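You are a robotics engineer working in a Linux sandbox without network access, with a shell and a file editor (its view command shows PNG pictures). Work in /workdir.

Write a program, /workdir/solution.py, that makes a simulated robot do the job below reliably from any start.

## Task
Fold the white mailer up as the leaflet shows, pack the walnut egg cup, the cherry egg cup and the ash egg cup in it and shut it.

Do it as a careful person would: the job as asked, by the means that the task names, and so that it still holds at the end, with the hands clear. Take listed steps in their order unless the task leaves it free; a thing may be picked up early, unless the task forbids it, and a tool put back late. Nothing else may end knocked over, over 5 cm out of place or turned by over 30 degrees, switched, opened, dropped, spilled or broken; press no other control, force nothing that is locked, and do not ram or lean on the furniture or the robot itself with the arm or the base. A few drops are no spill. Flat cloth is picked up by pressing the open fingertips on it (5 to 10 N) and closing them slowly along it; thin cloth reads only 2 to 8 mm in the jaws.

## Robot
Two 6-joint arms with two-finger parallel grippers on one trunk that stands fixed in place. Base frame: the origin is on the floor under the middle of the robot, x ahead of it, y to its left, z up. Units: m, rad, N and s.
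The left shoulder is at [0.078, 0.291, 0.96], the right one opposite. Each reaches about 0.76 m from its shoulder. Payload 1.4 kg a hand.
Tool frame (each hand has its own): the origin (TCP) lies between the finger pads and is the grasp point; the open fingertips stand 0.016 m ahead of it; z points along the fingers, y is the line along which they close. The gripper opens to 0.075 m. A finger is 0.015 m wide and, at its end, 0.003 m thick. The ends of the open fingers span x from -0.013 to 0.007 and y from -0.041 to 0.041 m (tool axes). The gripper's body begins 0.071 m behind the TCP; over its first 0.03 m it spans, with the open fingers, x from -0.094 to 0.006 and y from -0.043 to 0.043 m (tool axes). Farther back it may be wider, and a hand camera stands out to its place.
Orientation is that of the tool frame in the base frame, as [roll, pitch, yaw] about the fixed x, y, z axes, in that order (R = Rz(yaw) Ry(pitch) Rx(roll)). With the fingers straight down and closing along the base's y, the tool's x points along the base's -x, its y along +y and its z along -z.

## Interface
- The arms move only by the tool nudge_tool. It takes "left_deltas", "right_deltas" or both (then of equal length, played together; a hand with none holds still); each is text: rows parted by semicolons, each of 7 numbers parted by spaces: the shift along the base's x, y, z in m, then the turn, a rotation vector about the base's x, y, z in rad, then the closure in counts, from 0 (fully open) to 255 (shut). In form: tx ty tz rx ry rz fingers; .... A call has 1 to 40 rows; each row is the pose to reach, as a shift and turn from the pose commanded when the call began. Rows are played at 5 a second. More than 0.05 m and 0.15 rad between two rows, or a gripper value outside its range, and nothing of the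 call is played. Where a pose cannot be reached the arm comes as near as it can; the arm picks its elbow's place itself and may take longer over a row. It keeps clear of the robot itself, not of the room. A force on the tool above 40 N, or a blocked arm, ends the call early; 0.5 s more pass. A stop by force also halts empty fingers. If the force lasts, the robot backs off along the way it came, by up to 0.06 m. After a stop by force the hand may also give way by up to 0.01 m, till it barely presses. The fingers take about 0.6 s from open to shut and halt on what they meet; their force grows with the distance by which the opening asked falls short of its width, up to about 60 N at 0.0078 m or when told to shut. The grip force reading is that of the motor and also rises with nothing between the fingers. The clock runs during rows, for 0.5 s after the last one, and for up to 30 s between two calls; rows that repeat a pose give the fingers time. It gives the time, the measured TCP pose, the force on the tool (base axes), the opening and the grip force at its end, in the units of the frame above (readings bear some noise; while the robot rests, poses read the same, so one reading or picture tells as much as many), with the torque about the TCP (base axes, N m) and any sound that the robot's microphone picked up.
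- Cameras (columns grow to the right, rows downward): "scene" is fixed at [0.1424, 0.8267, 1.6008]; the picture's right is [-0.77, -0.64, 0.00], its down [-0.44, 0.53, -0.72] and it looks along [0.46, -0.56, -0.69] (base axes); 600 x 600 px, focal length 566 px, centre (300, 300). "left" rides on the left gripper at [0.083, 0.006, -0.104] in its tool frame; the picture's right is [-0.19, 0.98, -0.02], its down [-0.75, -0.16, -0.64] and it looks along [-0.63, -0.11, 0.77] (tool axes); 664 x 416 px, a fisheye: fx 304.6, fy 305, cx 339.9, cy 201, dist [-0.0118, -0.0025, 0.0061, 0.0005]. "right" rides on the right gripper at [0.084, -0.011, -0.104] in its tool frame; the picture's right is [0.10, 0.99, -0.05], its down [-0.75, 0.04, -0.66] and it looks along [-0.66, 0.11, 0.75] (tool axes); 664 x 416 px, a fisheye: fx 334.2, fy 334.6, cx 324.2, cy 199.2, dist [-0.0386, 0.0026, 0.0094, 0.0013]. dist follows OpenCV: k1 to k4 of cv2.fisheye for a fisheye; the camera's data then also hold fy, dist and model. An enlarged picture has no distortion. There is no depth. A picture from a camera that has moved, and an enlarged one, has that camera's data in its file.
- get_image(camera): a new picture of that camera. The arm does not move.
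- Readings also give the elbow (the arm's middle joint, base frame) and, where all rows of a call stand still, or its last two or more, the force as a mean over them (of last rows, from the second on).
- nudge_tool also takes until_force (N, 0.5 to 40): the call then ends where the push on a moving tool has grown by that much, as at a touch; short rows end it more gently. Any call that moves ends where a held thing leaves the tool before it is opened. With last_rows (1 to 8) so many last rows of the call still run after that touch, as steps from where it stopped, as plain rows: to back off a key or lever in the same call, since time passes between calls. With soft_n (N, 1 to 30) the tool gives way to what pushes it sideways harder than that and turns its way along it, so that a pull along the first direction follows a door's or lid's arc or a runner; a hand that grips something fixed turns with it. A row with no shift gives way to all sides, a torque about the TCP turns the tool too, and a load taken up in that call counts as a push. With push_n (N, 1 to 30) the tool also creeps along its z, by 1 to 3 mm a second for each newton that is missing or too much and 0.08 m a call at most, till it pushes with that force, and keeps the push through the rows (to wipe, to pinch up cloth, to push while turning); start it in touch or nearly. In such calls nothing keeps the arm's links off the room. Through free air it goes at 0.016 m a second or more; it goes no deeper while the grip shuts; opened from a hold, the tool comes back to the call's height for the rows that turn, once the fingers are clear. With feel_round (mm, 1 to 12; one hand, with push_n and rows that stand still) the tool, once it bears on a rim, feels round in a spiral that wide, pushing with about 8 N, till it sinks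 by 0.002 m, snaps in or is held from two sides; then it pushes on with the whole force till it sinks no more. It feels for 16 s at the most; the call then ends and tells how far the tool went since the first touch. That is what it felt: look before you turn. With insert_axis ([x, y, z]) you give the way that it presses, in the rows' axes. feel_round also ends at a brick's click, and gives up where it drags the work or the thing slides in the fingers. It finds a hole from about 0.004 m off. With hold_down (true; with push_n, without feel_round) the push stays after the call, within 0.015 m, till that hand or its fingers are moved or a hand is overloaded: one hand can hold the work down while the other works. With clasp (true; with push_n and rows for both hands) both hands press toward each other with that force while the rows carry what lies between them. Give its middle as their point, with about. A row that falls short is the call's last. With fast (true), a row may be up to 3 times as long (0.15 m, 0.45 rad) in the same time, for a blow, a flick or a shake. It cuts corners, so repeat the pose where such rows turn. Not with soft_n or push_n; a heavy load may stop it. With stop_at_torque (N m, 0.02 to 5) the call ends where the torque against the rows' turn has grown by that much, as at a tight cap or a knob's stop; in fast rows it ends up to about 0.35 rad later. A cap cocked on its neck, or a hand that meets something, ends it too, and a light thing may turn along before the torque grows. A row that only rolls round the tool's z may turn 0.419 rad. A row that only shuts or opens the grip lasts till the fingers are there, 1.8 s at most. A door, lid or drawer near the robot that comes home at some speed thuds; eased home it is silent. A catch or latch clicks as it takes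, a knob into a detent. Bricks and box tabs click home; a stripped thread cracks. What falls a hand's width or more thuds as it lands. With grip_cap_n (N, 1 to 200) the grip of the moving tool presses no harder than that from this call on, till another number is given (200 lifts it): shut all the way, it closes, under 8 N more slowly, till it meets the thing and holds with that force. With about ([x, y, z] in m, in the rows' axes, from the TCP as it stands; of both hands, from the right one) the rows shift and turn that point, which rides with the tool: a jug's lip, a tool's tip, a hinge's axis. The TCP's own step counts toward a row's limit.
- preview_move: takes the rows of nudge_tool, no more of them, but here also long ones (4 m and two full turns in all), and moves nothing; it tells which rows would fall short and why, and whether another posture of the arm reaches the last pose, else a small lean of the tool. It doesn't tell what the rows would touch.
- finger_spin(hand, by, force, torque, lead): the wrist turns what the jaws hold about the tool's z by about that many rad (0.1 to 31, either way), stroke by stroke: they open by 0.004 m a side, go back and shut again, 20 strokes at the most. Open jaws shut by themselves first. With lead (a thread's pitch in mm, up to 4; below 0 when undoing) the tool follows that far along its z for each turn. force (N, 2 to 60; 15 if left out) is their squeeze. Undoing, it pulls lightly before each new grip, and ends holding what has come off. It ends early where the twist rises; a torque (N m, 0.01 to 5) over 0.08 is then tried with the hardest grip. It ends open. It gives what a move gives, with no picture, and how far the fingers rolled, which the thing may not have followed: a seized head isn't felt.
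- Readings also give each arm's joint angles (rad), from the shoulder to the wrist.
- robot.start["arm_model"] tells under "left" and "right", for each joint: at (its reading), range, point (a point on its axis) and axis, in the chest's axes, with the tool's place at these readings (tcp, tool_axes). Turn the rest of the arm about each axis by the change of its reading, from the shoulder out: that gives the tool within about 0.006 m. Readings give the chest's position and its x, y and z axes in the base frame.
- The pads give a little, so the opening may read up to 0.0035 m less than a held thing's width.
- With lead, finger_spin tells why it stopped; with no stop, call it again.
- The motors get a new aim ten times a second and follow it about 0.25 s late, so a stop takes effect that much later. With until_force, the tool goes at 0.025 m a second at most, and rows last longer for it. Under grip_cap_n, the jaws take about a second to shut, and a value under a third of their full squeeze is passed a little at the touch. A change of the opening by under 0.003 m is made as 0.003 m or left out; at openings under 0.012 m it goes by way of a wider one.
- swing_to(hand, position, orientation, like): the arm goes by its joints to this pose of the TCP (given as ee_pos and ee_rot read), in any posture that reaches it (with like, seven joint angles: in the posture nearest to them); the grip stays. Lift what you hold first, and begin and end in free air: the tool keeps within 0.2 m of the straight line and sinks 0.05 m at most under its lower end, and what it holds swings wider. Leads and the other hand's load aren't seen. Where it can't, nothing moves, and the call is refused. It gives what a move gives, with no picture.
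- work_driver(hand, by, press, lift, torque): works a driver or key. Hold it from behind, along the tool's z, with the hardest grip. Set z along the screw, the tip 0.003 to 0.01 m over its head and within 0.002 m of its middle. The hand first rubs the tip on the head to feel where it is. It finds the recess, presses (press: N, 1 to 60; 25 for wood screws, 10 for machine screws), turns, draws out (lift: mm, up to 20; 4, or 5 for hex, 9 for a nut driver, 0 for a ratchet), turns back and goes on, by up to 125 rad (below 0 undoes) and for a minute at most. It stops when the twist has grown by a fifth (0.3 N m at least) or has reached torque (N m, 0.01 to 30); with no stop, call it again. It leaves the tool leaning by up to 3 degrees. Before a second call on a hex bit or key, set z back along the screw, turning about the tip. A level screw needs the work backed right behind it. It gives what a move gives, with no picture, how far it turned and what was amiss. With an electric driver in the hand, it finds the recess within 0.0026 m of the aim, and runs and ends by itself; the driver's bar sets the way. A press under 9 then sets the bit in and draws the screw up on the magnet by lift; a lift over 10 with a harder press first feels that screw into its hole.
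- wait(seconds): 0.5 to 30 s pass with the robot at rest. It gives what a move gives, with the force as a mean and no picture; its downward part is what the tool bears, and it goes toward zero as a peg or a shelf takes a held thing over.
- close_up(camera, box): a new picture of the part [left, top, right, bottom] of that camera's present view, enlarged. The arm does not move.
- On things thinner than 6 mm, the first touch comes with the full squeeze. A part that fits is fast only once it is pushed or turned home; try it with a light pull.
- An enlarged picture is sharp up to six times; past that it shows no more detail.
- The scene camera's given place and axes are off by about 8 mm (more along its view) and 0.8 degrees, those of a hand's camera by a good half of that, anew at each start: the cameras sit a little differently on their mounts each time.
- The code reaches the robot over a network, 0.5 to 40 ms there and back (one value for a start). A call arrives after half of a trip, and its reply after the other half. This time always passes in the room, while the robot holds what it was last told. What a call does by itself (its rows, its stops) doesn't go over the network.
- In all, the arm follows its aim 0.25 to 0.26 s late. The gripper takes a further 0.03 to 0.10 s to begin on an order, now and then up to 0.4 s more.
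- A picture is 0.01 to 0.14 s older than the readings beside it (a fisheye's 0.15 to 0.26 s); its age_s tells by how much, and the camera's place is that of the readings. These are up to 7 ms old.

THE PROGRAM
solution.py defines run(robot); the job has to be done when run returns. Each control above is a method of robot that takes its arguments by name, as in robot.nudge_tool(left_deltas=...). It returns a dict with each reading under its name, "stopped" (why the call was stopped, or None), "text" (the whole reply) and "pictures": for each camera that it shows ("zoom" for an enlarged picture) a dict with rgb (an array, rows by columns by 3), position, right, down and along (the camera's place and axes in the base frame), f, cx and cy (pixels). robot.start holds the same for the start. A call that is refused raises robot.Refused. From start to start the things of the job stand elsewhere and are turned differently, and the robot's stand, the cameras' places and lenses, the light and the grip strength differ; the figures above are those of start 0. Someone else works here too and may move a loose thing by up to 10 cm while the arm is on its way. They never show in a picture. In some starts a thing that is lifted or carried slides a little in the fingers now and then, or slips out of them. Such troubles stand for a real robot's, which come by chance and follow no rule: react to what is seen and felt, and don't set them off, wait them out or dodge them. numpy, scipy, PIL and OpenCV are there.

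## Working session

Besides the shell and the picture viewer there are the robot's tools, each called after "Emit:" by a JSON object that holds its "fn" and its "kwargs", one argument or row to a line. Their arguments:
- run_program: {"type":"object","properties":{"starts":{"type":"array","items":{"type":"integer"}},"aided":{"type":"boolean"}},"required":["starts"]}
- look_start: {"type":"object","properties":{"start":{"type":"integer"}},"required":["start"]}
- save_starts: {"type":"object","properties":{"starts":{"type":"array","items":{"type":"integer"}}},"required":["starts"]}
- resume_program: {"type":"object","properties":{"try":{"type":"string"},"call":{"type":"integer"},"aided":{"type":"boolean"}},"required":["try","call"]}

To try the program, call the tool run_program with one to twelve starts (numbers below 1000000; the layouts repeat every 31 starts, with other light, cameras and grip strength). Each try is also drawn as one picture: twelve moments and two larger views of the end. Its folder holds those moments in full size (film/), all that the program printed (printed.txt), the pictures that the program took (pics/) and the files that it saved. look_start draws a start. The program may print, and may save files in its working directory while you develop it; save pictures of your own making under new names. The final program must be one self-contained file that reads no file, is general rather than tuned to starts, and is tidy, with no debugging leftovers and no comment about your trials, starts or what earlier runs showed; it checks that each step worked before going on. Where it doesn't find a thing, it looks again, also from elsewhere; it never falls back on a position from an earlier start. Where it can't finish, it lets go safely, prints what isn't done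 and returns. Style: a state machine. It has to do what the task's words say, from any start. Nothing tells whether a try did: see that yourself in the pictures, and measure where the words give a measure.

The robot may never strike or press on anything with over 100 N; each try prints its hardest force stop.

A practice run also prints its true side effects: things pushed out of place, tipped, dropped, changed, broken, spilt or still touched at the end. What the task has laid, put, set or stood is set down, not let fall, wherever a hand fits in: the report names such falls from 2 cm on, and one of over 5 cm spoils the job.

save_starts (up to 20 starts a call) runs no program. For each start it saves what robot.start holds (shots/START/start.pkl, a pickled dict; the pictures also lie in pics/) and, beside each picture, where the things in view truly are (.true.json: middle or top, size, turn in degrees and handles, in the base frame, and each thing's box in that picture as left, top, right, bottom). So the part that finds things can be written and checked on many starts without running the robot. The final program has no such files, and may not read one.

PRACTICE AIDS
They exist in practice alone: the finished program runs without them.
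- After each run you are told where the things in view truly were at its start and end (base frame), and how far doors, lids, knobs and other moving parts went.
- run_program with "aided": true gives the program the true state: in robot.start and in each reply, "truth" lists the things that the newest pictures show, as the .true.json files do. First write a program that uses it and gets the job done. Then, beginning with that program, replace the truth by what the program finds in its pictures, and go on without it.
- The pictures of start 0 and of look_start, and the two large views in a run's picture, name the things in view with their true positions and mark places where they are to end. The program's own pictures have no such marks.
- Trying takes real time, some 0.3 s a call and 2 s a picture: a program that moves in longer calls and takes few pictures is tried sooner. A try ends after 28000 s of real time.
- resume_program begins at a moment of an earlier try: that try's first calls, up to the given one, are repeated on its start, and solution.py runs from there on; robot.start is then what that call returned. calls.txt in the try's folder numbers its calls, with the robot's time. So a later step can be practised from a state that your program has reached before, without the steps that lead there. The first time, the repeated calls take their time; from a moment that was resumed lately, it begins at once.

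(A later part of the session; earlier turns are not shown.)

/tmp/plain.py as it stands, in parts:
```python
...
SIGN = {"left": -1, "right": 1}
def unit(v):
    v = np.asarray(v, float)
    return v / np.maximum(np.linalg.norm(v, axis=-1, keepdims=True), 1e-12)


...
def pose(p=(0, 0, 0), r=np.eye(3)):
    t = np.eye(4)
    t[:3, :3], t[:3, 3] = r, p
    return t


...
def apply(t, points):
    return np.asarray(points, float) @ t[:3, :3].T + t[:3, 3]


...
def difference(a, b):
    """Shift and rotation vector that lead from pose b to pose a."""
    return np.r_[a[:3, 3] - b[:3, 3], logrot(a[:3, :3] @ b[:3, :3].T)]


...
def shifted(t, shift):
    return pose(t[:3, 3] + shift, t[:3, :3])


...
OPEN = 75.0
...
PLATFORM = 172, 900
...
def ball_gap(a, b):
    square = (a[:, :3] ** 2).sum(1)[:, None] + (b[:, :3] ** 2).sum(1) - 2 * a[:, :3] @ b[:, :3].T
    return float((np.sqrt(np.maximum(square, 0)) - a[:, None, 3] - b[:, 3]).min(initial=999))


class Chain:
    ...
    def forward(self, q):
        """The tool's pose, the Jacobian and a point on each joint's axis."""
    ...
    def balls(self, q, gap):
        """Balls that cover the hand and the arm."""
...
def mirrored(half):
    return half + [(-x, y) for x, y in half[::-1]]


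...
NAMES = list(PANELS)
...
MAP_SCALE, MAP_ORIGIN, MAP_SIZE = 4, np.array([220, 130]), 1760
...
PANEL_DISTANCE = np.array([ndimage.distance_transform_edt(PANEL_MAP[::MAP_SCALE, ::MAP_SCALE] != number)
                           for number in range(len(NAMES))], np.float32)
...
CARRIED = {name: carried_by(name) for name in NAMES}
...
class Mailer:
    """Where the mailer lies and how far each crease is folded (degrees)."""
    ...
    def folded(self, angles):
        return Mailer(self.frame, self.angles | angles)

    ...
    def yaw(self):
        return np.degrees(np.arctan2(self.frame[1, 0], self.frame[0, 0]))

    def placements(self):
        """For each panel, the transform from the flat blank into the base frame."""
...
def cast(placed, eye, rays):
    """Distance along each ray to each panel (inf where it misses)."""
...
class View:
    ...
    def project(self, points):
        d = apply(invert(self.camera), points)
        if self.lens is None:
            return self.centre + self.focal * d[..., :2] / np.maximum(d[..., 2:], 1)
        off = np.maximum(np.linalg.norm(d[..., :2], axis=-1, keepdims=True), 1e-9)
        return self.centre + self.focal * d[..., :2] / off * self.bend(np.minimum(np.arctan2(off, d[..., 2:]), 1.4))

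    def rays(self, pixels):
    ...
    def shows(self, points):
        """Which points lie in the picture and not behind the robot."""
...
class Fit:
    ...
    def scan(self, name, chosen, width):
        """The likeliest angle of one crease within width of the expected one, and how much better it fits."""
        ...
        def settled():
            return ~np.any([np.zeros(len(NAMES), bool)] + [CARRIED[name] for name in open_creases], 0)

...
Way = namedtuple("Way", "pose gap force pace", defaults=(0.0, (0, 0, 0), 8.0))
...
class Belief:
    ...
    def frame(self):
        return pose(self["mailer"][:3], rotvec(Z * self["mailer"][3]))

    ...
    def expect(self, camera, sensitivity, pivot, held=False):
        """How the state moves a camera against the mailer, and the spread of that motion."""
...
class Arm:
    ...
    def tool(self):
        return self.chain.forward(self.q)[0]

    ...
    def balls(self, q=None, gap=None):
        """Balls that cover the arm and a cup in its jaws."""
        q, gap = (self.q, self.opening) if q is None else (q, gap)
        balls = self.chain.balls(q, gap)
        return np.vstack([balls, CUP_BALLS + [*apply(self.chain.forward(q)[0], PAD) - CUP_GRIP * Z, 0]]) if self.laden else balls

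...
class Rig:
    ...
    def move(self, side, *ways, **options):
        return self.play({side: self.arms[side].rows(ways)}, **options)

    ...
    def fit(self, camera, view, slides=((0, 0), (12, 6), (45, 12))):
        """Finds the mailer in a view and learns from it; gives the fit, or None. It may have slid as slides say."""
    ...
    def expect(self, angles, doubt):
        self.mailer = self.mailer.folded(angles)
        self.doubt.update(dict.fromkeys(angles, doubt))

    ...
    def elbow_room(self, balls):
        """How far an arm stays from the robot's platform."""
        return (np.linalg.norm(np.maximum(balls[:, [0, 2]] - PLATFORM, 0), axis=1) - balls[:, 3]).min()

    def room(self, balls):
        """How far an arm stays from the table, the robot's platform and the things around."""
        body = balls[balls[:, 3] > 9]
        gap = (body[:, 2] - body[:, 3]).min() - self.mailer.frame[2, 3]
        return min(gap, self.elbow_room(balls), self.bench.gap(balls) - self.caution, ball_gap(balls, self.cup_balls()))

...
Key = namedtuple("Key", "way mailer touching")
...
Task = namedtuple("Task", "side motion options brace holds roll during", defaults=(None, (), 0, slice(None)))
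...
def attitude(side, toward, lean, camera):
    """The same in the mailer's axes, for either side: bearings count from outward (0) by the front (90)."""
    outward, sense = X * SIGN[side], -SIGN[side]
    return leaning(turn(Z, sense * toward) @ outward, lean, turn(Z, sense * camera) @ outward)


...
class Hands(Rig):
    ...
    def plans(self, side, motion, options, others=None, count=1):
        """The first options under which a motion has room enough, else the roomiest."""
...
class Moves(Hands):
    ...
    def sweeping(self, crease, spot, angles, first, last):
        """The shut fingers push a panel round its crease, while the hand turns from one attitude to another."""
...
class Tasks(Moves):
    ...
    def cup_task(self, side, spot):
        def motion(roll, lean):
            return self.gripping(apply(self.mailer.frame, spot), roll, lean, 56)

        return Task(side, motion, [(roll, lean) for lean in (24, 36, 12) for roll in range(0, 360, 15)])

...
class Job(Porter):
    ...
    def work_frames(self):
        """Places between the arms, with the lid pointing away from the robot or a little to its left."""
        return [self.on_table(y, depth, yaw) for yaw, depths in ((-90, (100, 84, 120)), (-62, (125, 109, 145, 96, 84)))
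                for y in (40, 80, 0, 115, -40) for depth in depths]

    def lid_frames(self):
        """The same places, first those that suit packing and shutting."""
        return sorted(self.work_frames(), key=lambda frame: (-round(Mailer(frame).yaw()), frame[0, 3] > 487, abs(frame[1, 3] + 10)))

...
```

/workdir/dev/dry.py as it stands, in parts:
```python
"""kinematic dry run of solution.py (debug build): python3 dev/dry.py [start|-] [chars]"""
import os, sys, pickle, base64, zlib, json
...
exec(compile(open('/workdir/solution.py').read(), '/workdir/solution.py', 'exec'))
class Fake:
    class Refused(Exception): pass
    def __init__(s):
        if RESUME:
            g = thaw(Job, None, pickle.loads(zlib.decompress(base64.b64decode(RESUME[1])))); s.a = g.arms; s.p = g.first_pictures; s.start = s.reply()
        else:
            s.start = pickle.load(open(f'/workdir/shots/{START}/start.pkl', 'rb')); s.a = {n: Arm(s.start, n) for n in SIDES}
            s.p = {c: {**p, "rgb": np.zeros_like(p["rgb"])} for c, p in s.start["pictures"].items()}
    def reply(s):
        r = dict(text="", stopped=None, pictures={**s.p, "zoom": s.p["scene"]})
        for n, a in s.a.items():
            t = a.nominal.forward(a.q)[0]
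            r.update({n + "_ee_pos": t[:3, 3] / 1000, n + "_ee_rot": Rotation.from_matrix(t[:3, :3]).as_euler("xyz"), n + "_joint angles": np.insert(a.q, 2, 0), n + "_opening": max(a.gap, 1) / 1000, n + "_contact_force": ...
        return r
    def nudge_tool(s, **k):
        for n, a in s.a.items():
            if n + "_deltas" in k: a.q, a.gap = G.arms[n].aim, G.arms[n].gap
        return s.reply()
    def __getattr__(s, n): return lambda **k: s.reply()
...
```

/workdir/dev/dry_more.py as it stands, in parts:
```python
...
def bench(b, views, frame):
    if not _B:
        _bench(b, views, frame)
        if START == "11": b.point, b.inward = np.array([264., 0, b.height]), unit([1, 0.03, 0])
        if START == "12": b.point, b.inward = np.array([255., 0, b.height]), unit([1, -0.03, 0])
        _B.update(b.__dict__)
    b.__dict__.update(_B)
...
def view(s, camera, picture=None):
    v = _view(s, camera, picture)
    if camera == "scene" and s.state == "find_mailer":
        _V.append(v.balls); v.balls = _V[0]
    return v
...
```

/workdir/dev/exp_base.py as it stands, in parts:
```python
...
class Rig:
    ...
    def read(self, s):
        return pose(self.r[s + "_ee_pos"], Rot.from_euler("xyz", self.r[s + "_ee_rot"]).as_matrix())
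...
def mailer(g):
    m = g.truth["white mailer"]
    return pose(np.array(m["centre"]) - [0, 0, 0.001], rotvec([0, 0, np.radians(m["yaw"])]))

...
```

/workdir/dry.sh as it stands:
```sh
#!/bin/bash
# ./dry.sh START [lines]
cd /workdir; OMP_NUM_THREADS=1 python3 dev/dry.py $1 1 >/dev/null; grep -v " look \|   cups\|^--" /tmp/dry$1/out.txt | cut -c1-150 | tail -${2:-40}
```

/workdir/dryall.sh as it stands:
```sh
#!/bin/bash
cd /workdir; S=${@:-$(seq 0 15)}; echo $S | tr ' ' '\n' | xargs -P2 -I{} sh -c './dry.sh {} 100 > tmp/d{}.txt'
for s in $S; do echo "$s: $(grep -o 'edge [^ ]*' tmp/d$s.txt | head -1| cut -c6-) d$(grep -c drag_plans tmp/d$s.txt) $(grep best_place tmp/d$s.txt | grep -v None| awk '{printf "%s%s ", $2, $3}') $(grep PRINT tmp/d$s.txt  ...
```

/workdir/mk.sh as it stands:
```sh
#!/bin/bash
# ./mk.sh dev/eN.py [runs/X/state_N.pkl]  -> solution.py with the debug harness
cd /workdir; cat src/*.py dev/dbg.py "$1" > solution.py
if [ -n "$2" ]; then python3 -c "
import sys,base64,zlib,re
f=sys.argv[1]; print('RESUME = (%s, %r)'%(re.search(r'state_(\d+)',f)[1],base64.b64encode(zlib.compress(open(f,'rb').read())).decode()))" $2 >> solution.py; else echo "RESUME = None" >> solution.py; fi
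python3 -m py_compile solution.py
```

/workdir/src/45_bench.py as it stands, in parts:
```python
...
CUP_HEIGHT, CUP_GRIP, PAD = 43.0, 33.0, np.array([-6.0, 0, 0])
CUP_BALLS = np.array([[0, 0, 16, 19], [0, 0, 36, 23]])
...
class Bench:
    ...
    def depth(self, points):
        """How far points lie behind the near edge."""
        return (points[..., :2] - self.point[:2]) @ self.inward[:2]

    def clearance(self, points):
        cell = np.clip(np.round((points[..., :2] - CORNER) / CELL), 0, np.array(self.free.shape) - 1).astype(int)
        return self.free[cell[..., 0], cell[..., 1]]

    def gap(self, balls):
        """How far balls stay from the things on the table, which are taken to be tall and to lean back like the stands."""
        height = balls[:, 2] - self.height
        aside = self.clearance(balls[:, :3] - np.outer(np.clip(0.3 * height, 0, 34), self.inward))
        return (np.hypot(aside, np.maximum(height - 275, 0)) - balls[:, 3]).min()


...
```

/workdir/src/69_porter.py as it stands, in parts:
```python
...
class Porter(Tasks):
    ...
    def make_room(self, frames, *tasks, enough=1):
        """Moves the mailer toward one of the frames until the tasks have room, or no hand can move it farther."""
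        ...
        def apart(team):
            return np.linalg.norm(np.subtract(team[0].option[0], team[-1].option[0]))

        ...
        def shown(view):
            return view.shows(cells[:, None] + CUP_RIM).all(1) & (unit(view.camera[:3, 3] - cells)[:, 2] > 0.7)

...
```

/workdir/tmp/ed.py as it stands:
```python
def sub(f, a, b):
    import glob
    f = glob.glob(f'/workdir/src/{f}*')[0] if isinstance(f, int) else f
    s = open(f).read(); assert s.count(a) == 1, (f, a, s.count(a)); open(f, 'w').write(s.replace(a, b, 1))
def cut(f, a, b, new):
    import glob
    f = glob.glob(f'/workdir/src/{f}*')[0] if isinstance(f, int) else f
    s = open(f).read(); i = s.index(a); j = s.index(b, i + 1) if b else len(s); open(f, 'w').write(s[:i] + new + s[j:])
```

```bash
cd /workdir && python3 - <<'EOF'
exec(open('tmp/ed.py').read())
sub('dev/dry.py', "    def nudge_tool(s, **k):\n", "    def nudge_tool(s, **k):\n        CMDS.write(repr(k).replace('-0.00000', '0.00000') + '\\n'); CMDS.flush()\n")
sub('dev/dry.py', "class Fake:", "CMDS = open('cmds.txt', 'w')\nclass Fake:")
EOF
./mk.sh dev/full.py && ./dryall.sh 5 10 >/dev/null; cp /tmp/dry5/cmds.txt tmp/cmds5.txt; cp /tmp/dry10/cmds.txt tmp/cmds10.txt; rm -rf tmp/src_bak; cp -r src tmp/src_bak
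cat > tmp/wrap.py <<'EOF'
import glob
R = {}
def L(n, line, text, count=1): R.setdefault(n, []).append((line, count, text))
L(20, 95, '''        spread = np.arccos(min((upper ** 2 + far ** 2 - lower ** 2) / (2 * upper * far), 1))
        lift = np.arctan2(reach @ radial, reach[2]) - spread''')
L(20, 99, '''        return np.array([sign * np.arctan2(radial[1], radial[0]), lift, elbow, pitch,
                         np.arccos(sign * fingers @ across),''')
L(30, 147, '''        beside = PANEL_DISTANCE[np.arange(len(NAMES))[:, None], row, column]
        beside = beside + np.abs(local[..., :2] + MAP_ORIGIN - cell).max(-1)''')
L(40, 62, '''            crossing = points - share[..., None] * sight
            inside &= (crossing[..., 0] > PLATFORM[0]) | (crossing[..., 1] > 550)''')
L(40, 283, '''            angle, _ = self.scan(name, settled() | CARRIED[name], 2.5 * self.doubt[name])
            self.mailer = self.mailer.folded({name: angle})''')
L(45, 77, '''            along = steps[np.clip(rows, 0, len(xs) - 1), np.arange(len(ys))]
            score = (along * (rows > 2) * (rows < len(xs) - 25)).sum(1)''')
L(45, 92, '''        """How far balls stay from the things on the table, which are taken to be tall and to lean back."""''')
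L(45, 111, '''    radial = np.exp(-2j * np.angle(offset))
    scores = [signal.fftconvolve(grain, ring * radial / ring.sum(), "same").real for ring in rings]''')
L(45, 113, '''    score = cv2.GaussianBlur(seen * np.max(scores, 0), (0, 0), 1)
    score *= (bench.depth(points) > 0) & (bench.clearance(points) > 0)''')
L(50, 101, '''        if not self.laden:
            return balls
        return np.vstack([balls, CUP_BALLS + [*apply(self.chain.forward(q)[0], PAD) - CUP_GRIP * Z, 0]])''')
L(50, 131, '''            ordered = np.clip(q + load + self.drag + self.sag, *self.chain.limits.T)
            step = difference(self.nominal.forward(ordered)[0], last)''')
L(50, 156, '''        """Plays rows for one or both arms; tells whether they all ran. Card may slide out of the jaws meanwhile."""''')
L(50, 281, '''        box = [int(v) for v in (*(centre - half), *(centre + half))]
        return self.robot.close_up(camera="scene", box=box)["pictures"]["zoom"]''')
L(60, 69, '''            card = self.mailer.gap(balls) if q is first else mailer.gap(balls, touching)
            margin = min(margin, card, self.room(balls) - 4, self.elbow_room(arm.nominal.balls(loaded, way.gap)))''', 2)
L(60, 132, '''        arm = self.arms[side]
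        names = [name for name in set(names).union(*self.rivals) if not name.endswith(("top", "inner"))]''')
L(60, 138, '''            weight = np.where(edges.free, 0.6, 0.3) * np.minimum(edges.facing / 0.45, 1) ** 3
            jacobian = fit.jacobian(edges) * weight[:, None]''')
L(60, 144, '''            for name in filter(self.loose, NAMES[1:]):
                self.doubt[name] = max(self.doubt[name], min(4 * attempt, 9))''')
L(60, 186, '''        changed = keys[-1].mailer.angles.items() - self.mailer.angles.items()
        self.expect({name: min(angle, 90) for name, angle in changed}, 3)''')
L(60, 193, '''            outs = [shifted(tool, share * reach * unit(up * Z - tool[:3, 2]))
                    for share in (1, 0.6) for up in (0, 0.7, 3)]''')
L(60, 234, '''        """One hand takes hold, the other goes to its start; gives its keys.

        Afterwards that hand will let go by opening to gap and drawing back by reach."""''')
L(65, 19, '''        ways = [Way(shifted(tool, Z * 60), pace=25), Way(shifted(tool, Z * 8), pace=15), Way(tool, pace=4),
                Way(tool, force=-6.5 * Z)]''')
L(65, 21, '''            pull = 3.6 * step / max(np.linalg.norm(step), 4)
            ways.append(Way(shifted(ways[-1].pose, 1.15 * step), force=pull - 6.5 * Z))''')
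L(65, 32, '''        ways = [Way(tools[0] @ pose(-45 * Z), 36, pace=15), Way(tools[0], 36), Way(tools[0], 14), *map(Way, tools)]''')
L(65, 54, '''        return [key(0, 0, 0, [0, -10, 40], 15), key(0, 0, -2.5, [0, -10, 0]), key(0, 5, -2.5),
                key(15, 4.5), key(30, 3.5), key(45, 2.5), key(65, 1), key(90), key(goal),
                key(70, 0, 0, [0, -3, 3]), key(70, 0, 0, [0, -6, 50], 12)]''', 2)
L(65, 87, '''        """The fingers scoop up a side flap; one keeps the outer wall upright, the other rolls the inner wall in.

        Each row has a fingertip's place, the hand's lean, the gap, two forces and the two walls' angles."""''')
L(65, 113, '''        ways = [Way(shifted(tool, 45 * Z)), Way(shifted(tool, 6 * Z))]
        ways += [Way(tool, force=-force * Z, pace=3) for force in (4, 9)]''')
L(65, 118, '''        least = min(self.mailer.angles[name], 60)
        states = [self.mailer.folded({"lid": lid, name: max(flap, least)}) for lid, flap in path]''')
L(65, 132, '''        """The jaws astride the tuck flap's crease, one fingertip on a spot of the lid or the flap.

        Each row has the lid's and the flap's angle, the hand's lean, that spot, the gap and two forces."""''', 2)
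L(65, 143, '''        """A fingertip, leaning forward so that it bites, folds the tuck flap in; the other swings behind the lid."""''')
L(65, 168, '''        ways = [Way(shifted(tool, up * Z), gap, pace=pace) for up, pace in ((70, 15), (30, 10), (0, 6))]
        return [Key(way, self.mailer, ()) for way in ways]''')
L(68, 3, '''    TRAY_HOLDS = [("front", {"front": 94}, (x, -95), heading, -1, 7)
                  for x, heading in ((45, 135), (35, 145), (45, 125))]''')
L(68, 20, '''        options = [(s * 50, s * toward, tilt * toward, lean, 118)
                   for lean in (14, 11, 9) for toward in (1, -1) for tilt in (15, 30)]''')
L(68, 39, '''        return [task._replace(brace=self.clamping, holds=pinches, roll=12, during=slice(7)),
                task._replace(during=slice(6, None))]''')
L(68, 45, '''            spot = SIGN[side] * 130, 76 if wall == "back" else -72
            angles = np.linspace(self.mailer.angles[name] - 20 - min(self.doubt[name], 10), 155, 7)
            return self.sweeping(name, spot, angles, attitude(side, *first), attitude(side, *last))''', 2)
L(68, 49, '''                   "back": [((25, 52, 118), (75, 40, 95)), ((25, 52, 118), (55, 36, 95)),
                            ((15, 42, 100), (40, 33, 95))]}''')
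L(68, 70, '''        options = [(lean, tilt) for lean in (52, 45) for tilt in (15, 25, 5)]
        return Task(side, functools.partial(self.seating, side), options)''')
L(68, 74, '''        motion = functools.partial(self.twisting, side, side + " wing", path, (106, 188))
        return Task(side, motion, [(225,), (210,), (240,)], self.clamping, self.TRAY_HOLDS)''', 2)
L(68, 87, '''        motion = functools.partial(self.twisting, side, "tuck", path, (25, 252))
        return Task(side, motion, [(225,), (240,), (255,)], *hold)''')
L(68, 99, '''            keys.append(keys[-1]._replace(way=keys[-1].way._replace(force=-7 * Z)))
            return [key._replace(touching=NAMES) for key in keys]''')
L(69, 5, '''    DRAG_SPOTS = [(0, 20), (0, 85), (0, -72), (0, 170), (0, 248),
                  *mirrored([(103, 185), (176, 0), (118, 0), (112, 82), (112, -72)])]''')
L(69, 81, '''        def spot_plans(side):
            motion = functools.partial(self.dragging, side, frames)
            return [plan for spot in self.DRAG_SPOTS
                    for plan in self.plans(side, motion, [(spot, 15), (spot, 30), (spot, 42)]) if plan.margin > 2]''', 3)
L(69, 88, '''        def clear(first, second):
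            return all(ball_gap(a, b) > 20 for a, b in zip(first.swept, second.swept))

        for team in sorted(itertools.product(*map(spot_plans, sides)), key=apart, reverse=True):
            if len(team) == 1 or apart(team) > 220 and clear(*team):''', 2)
L(69, 94, '''        """Slides the flat blank through as many of the frames as the hands can; gives a hand used.

        One hand alone can't turn it."""''')
L(69, 137, '''        unseen = np.exp(-np.abs(cells[:, 1] - likely) / 200 - self.bench.depth(cells) / 400)
        unseen *= self.bench.clearance(cells) > 10''')
L(69, 182, '''            takes = [(foot, roll, lean, gap) for gap in (OPEN, 54) for roll in rolls]
            puts = [(spot, roll, lean, 56) for spot in spots for roll in rolls]
            for take in self.plans(side, self.gripping, takes):
                for put in self.plans(side, self.gripping, puts):''', 2)
L(69, 191, '''        """Carries a cup, lifted by so much, to one of the spots and sees it stand there; tells whether a hand can."""''')
L(69, 263, '''        above = shifted(tool, 70 * Z)
        self.move(side, Way(tool), Way(tool, gap), Way(tool, gap), Way(tool @ pose(-20 * Z), gap), Way(above, gap),
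                  Way(above, OPEN))''', 2)
L(70, 64, '''        return sorted(self.work_frames(),
                      key=lambda frame: (-round(Mailer(frame).yaw()), frame[0, 3] > 487, abs(frame[1, 3] + 10)))''')
L(70, 105, '''            pixels = view.project(apply(arm.chain.forward(q)[0], tips))
            around = (pixels[:, None] + np.mgrid[-50:51:20, -50:51:20].reshape(2, -1).T).reshape(-1, 2)
            on_card = np.isfinite(cast(self.mailer.placements(), eye, view.rays(around)).min(0))
            return on_card.mean() - 0.01 * np.linalg.norm(q - arm.q)''', 3)
L(70, 356, '''            side = "left" if foot[1] > 200 else "right"
            self.make_room(self.lid_frames(), self.cup_task(side, spot), enough=self.TIGHT)''')
L(70, 419, '''            shown = view.shows(apply(self.mailer.frame, top * [1.4, 1.5, 1]))
            return 2 * shown.mean() - abs(rise[2] - 0.8) - 0.2 * rise[1]''')
for n, edits in R.items():
    f = glob.glob(f'/workdir/src/{n}*')[0]; lines = open(f).read().split('\n')
    for line, count, text in sorted(edits, reverse=True):
        assert any(len(l) > 120 for l in lines[line - 1:line - 1 + count]), (n, line)
        lines[line - 1:line - 1 + count] = text.split('\n')
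    open(f, 'w').write('\n'.join(lines))
EOF
python3 tmp/wrap.py && grep -n '.\{121,\}' src/*.py; ./mk.sh dev/full.py && ./dryall.sh 5 10; cmp /tmp/dry5/cmds.txt tmp/cmds5.txt; cmp /tmp/dry10/cmds.txt tmp/cmds10.txt; wc -l tmp/cmds5.txt
```

```text
5: 268,5.8 d1 4(342,230,-84) 6(290,130,-110) 12(365,40,-90) 8(394,0,-62)    434
10: 291,-3.8 d3 11(389,155,-94) 13(357,170,-110) 12(394,40,-90) 8(416,0,-62)    459
329 tmp/cmds5.txt
```

```bash
cd /workdir && cat src/*.py > solution.py && python3 -m py_compile solution.py && wc solution.py && cp solution.py tmp/final_v1.py
```

```text
  2473  14440 123736 solution.py
```

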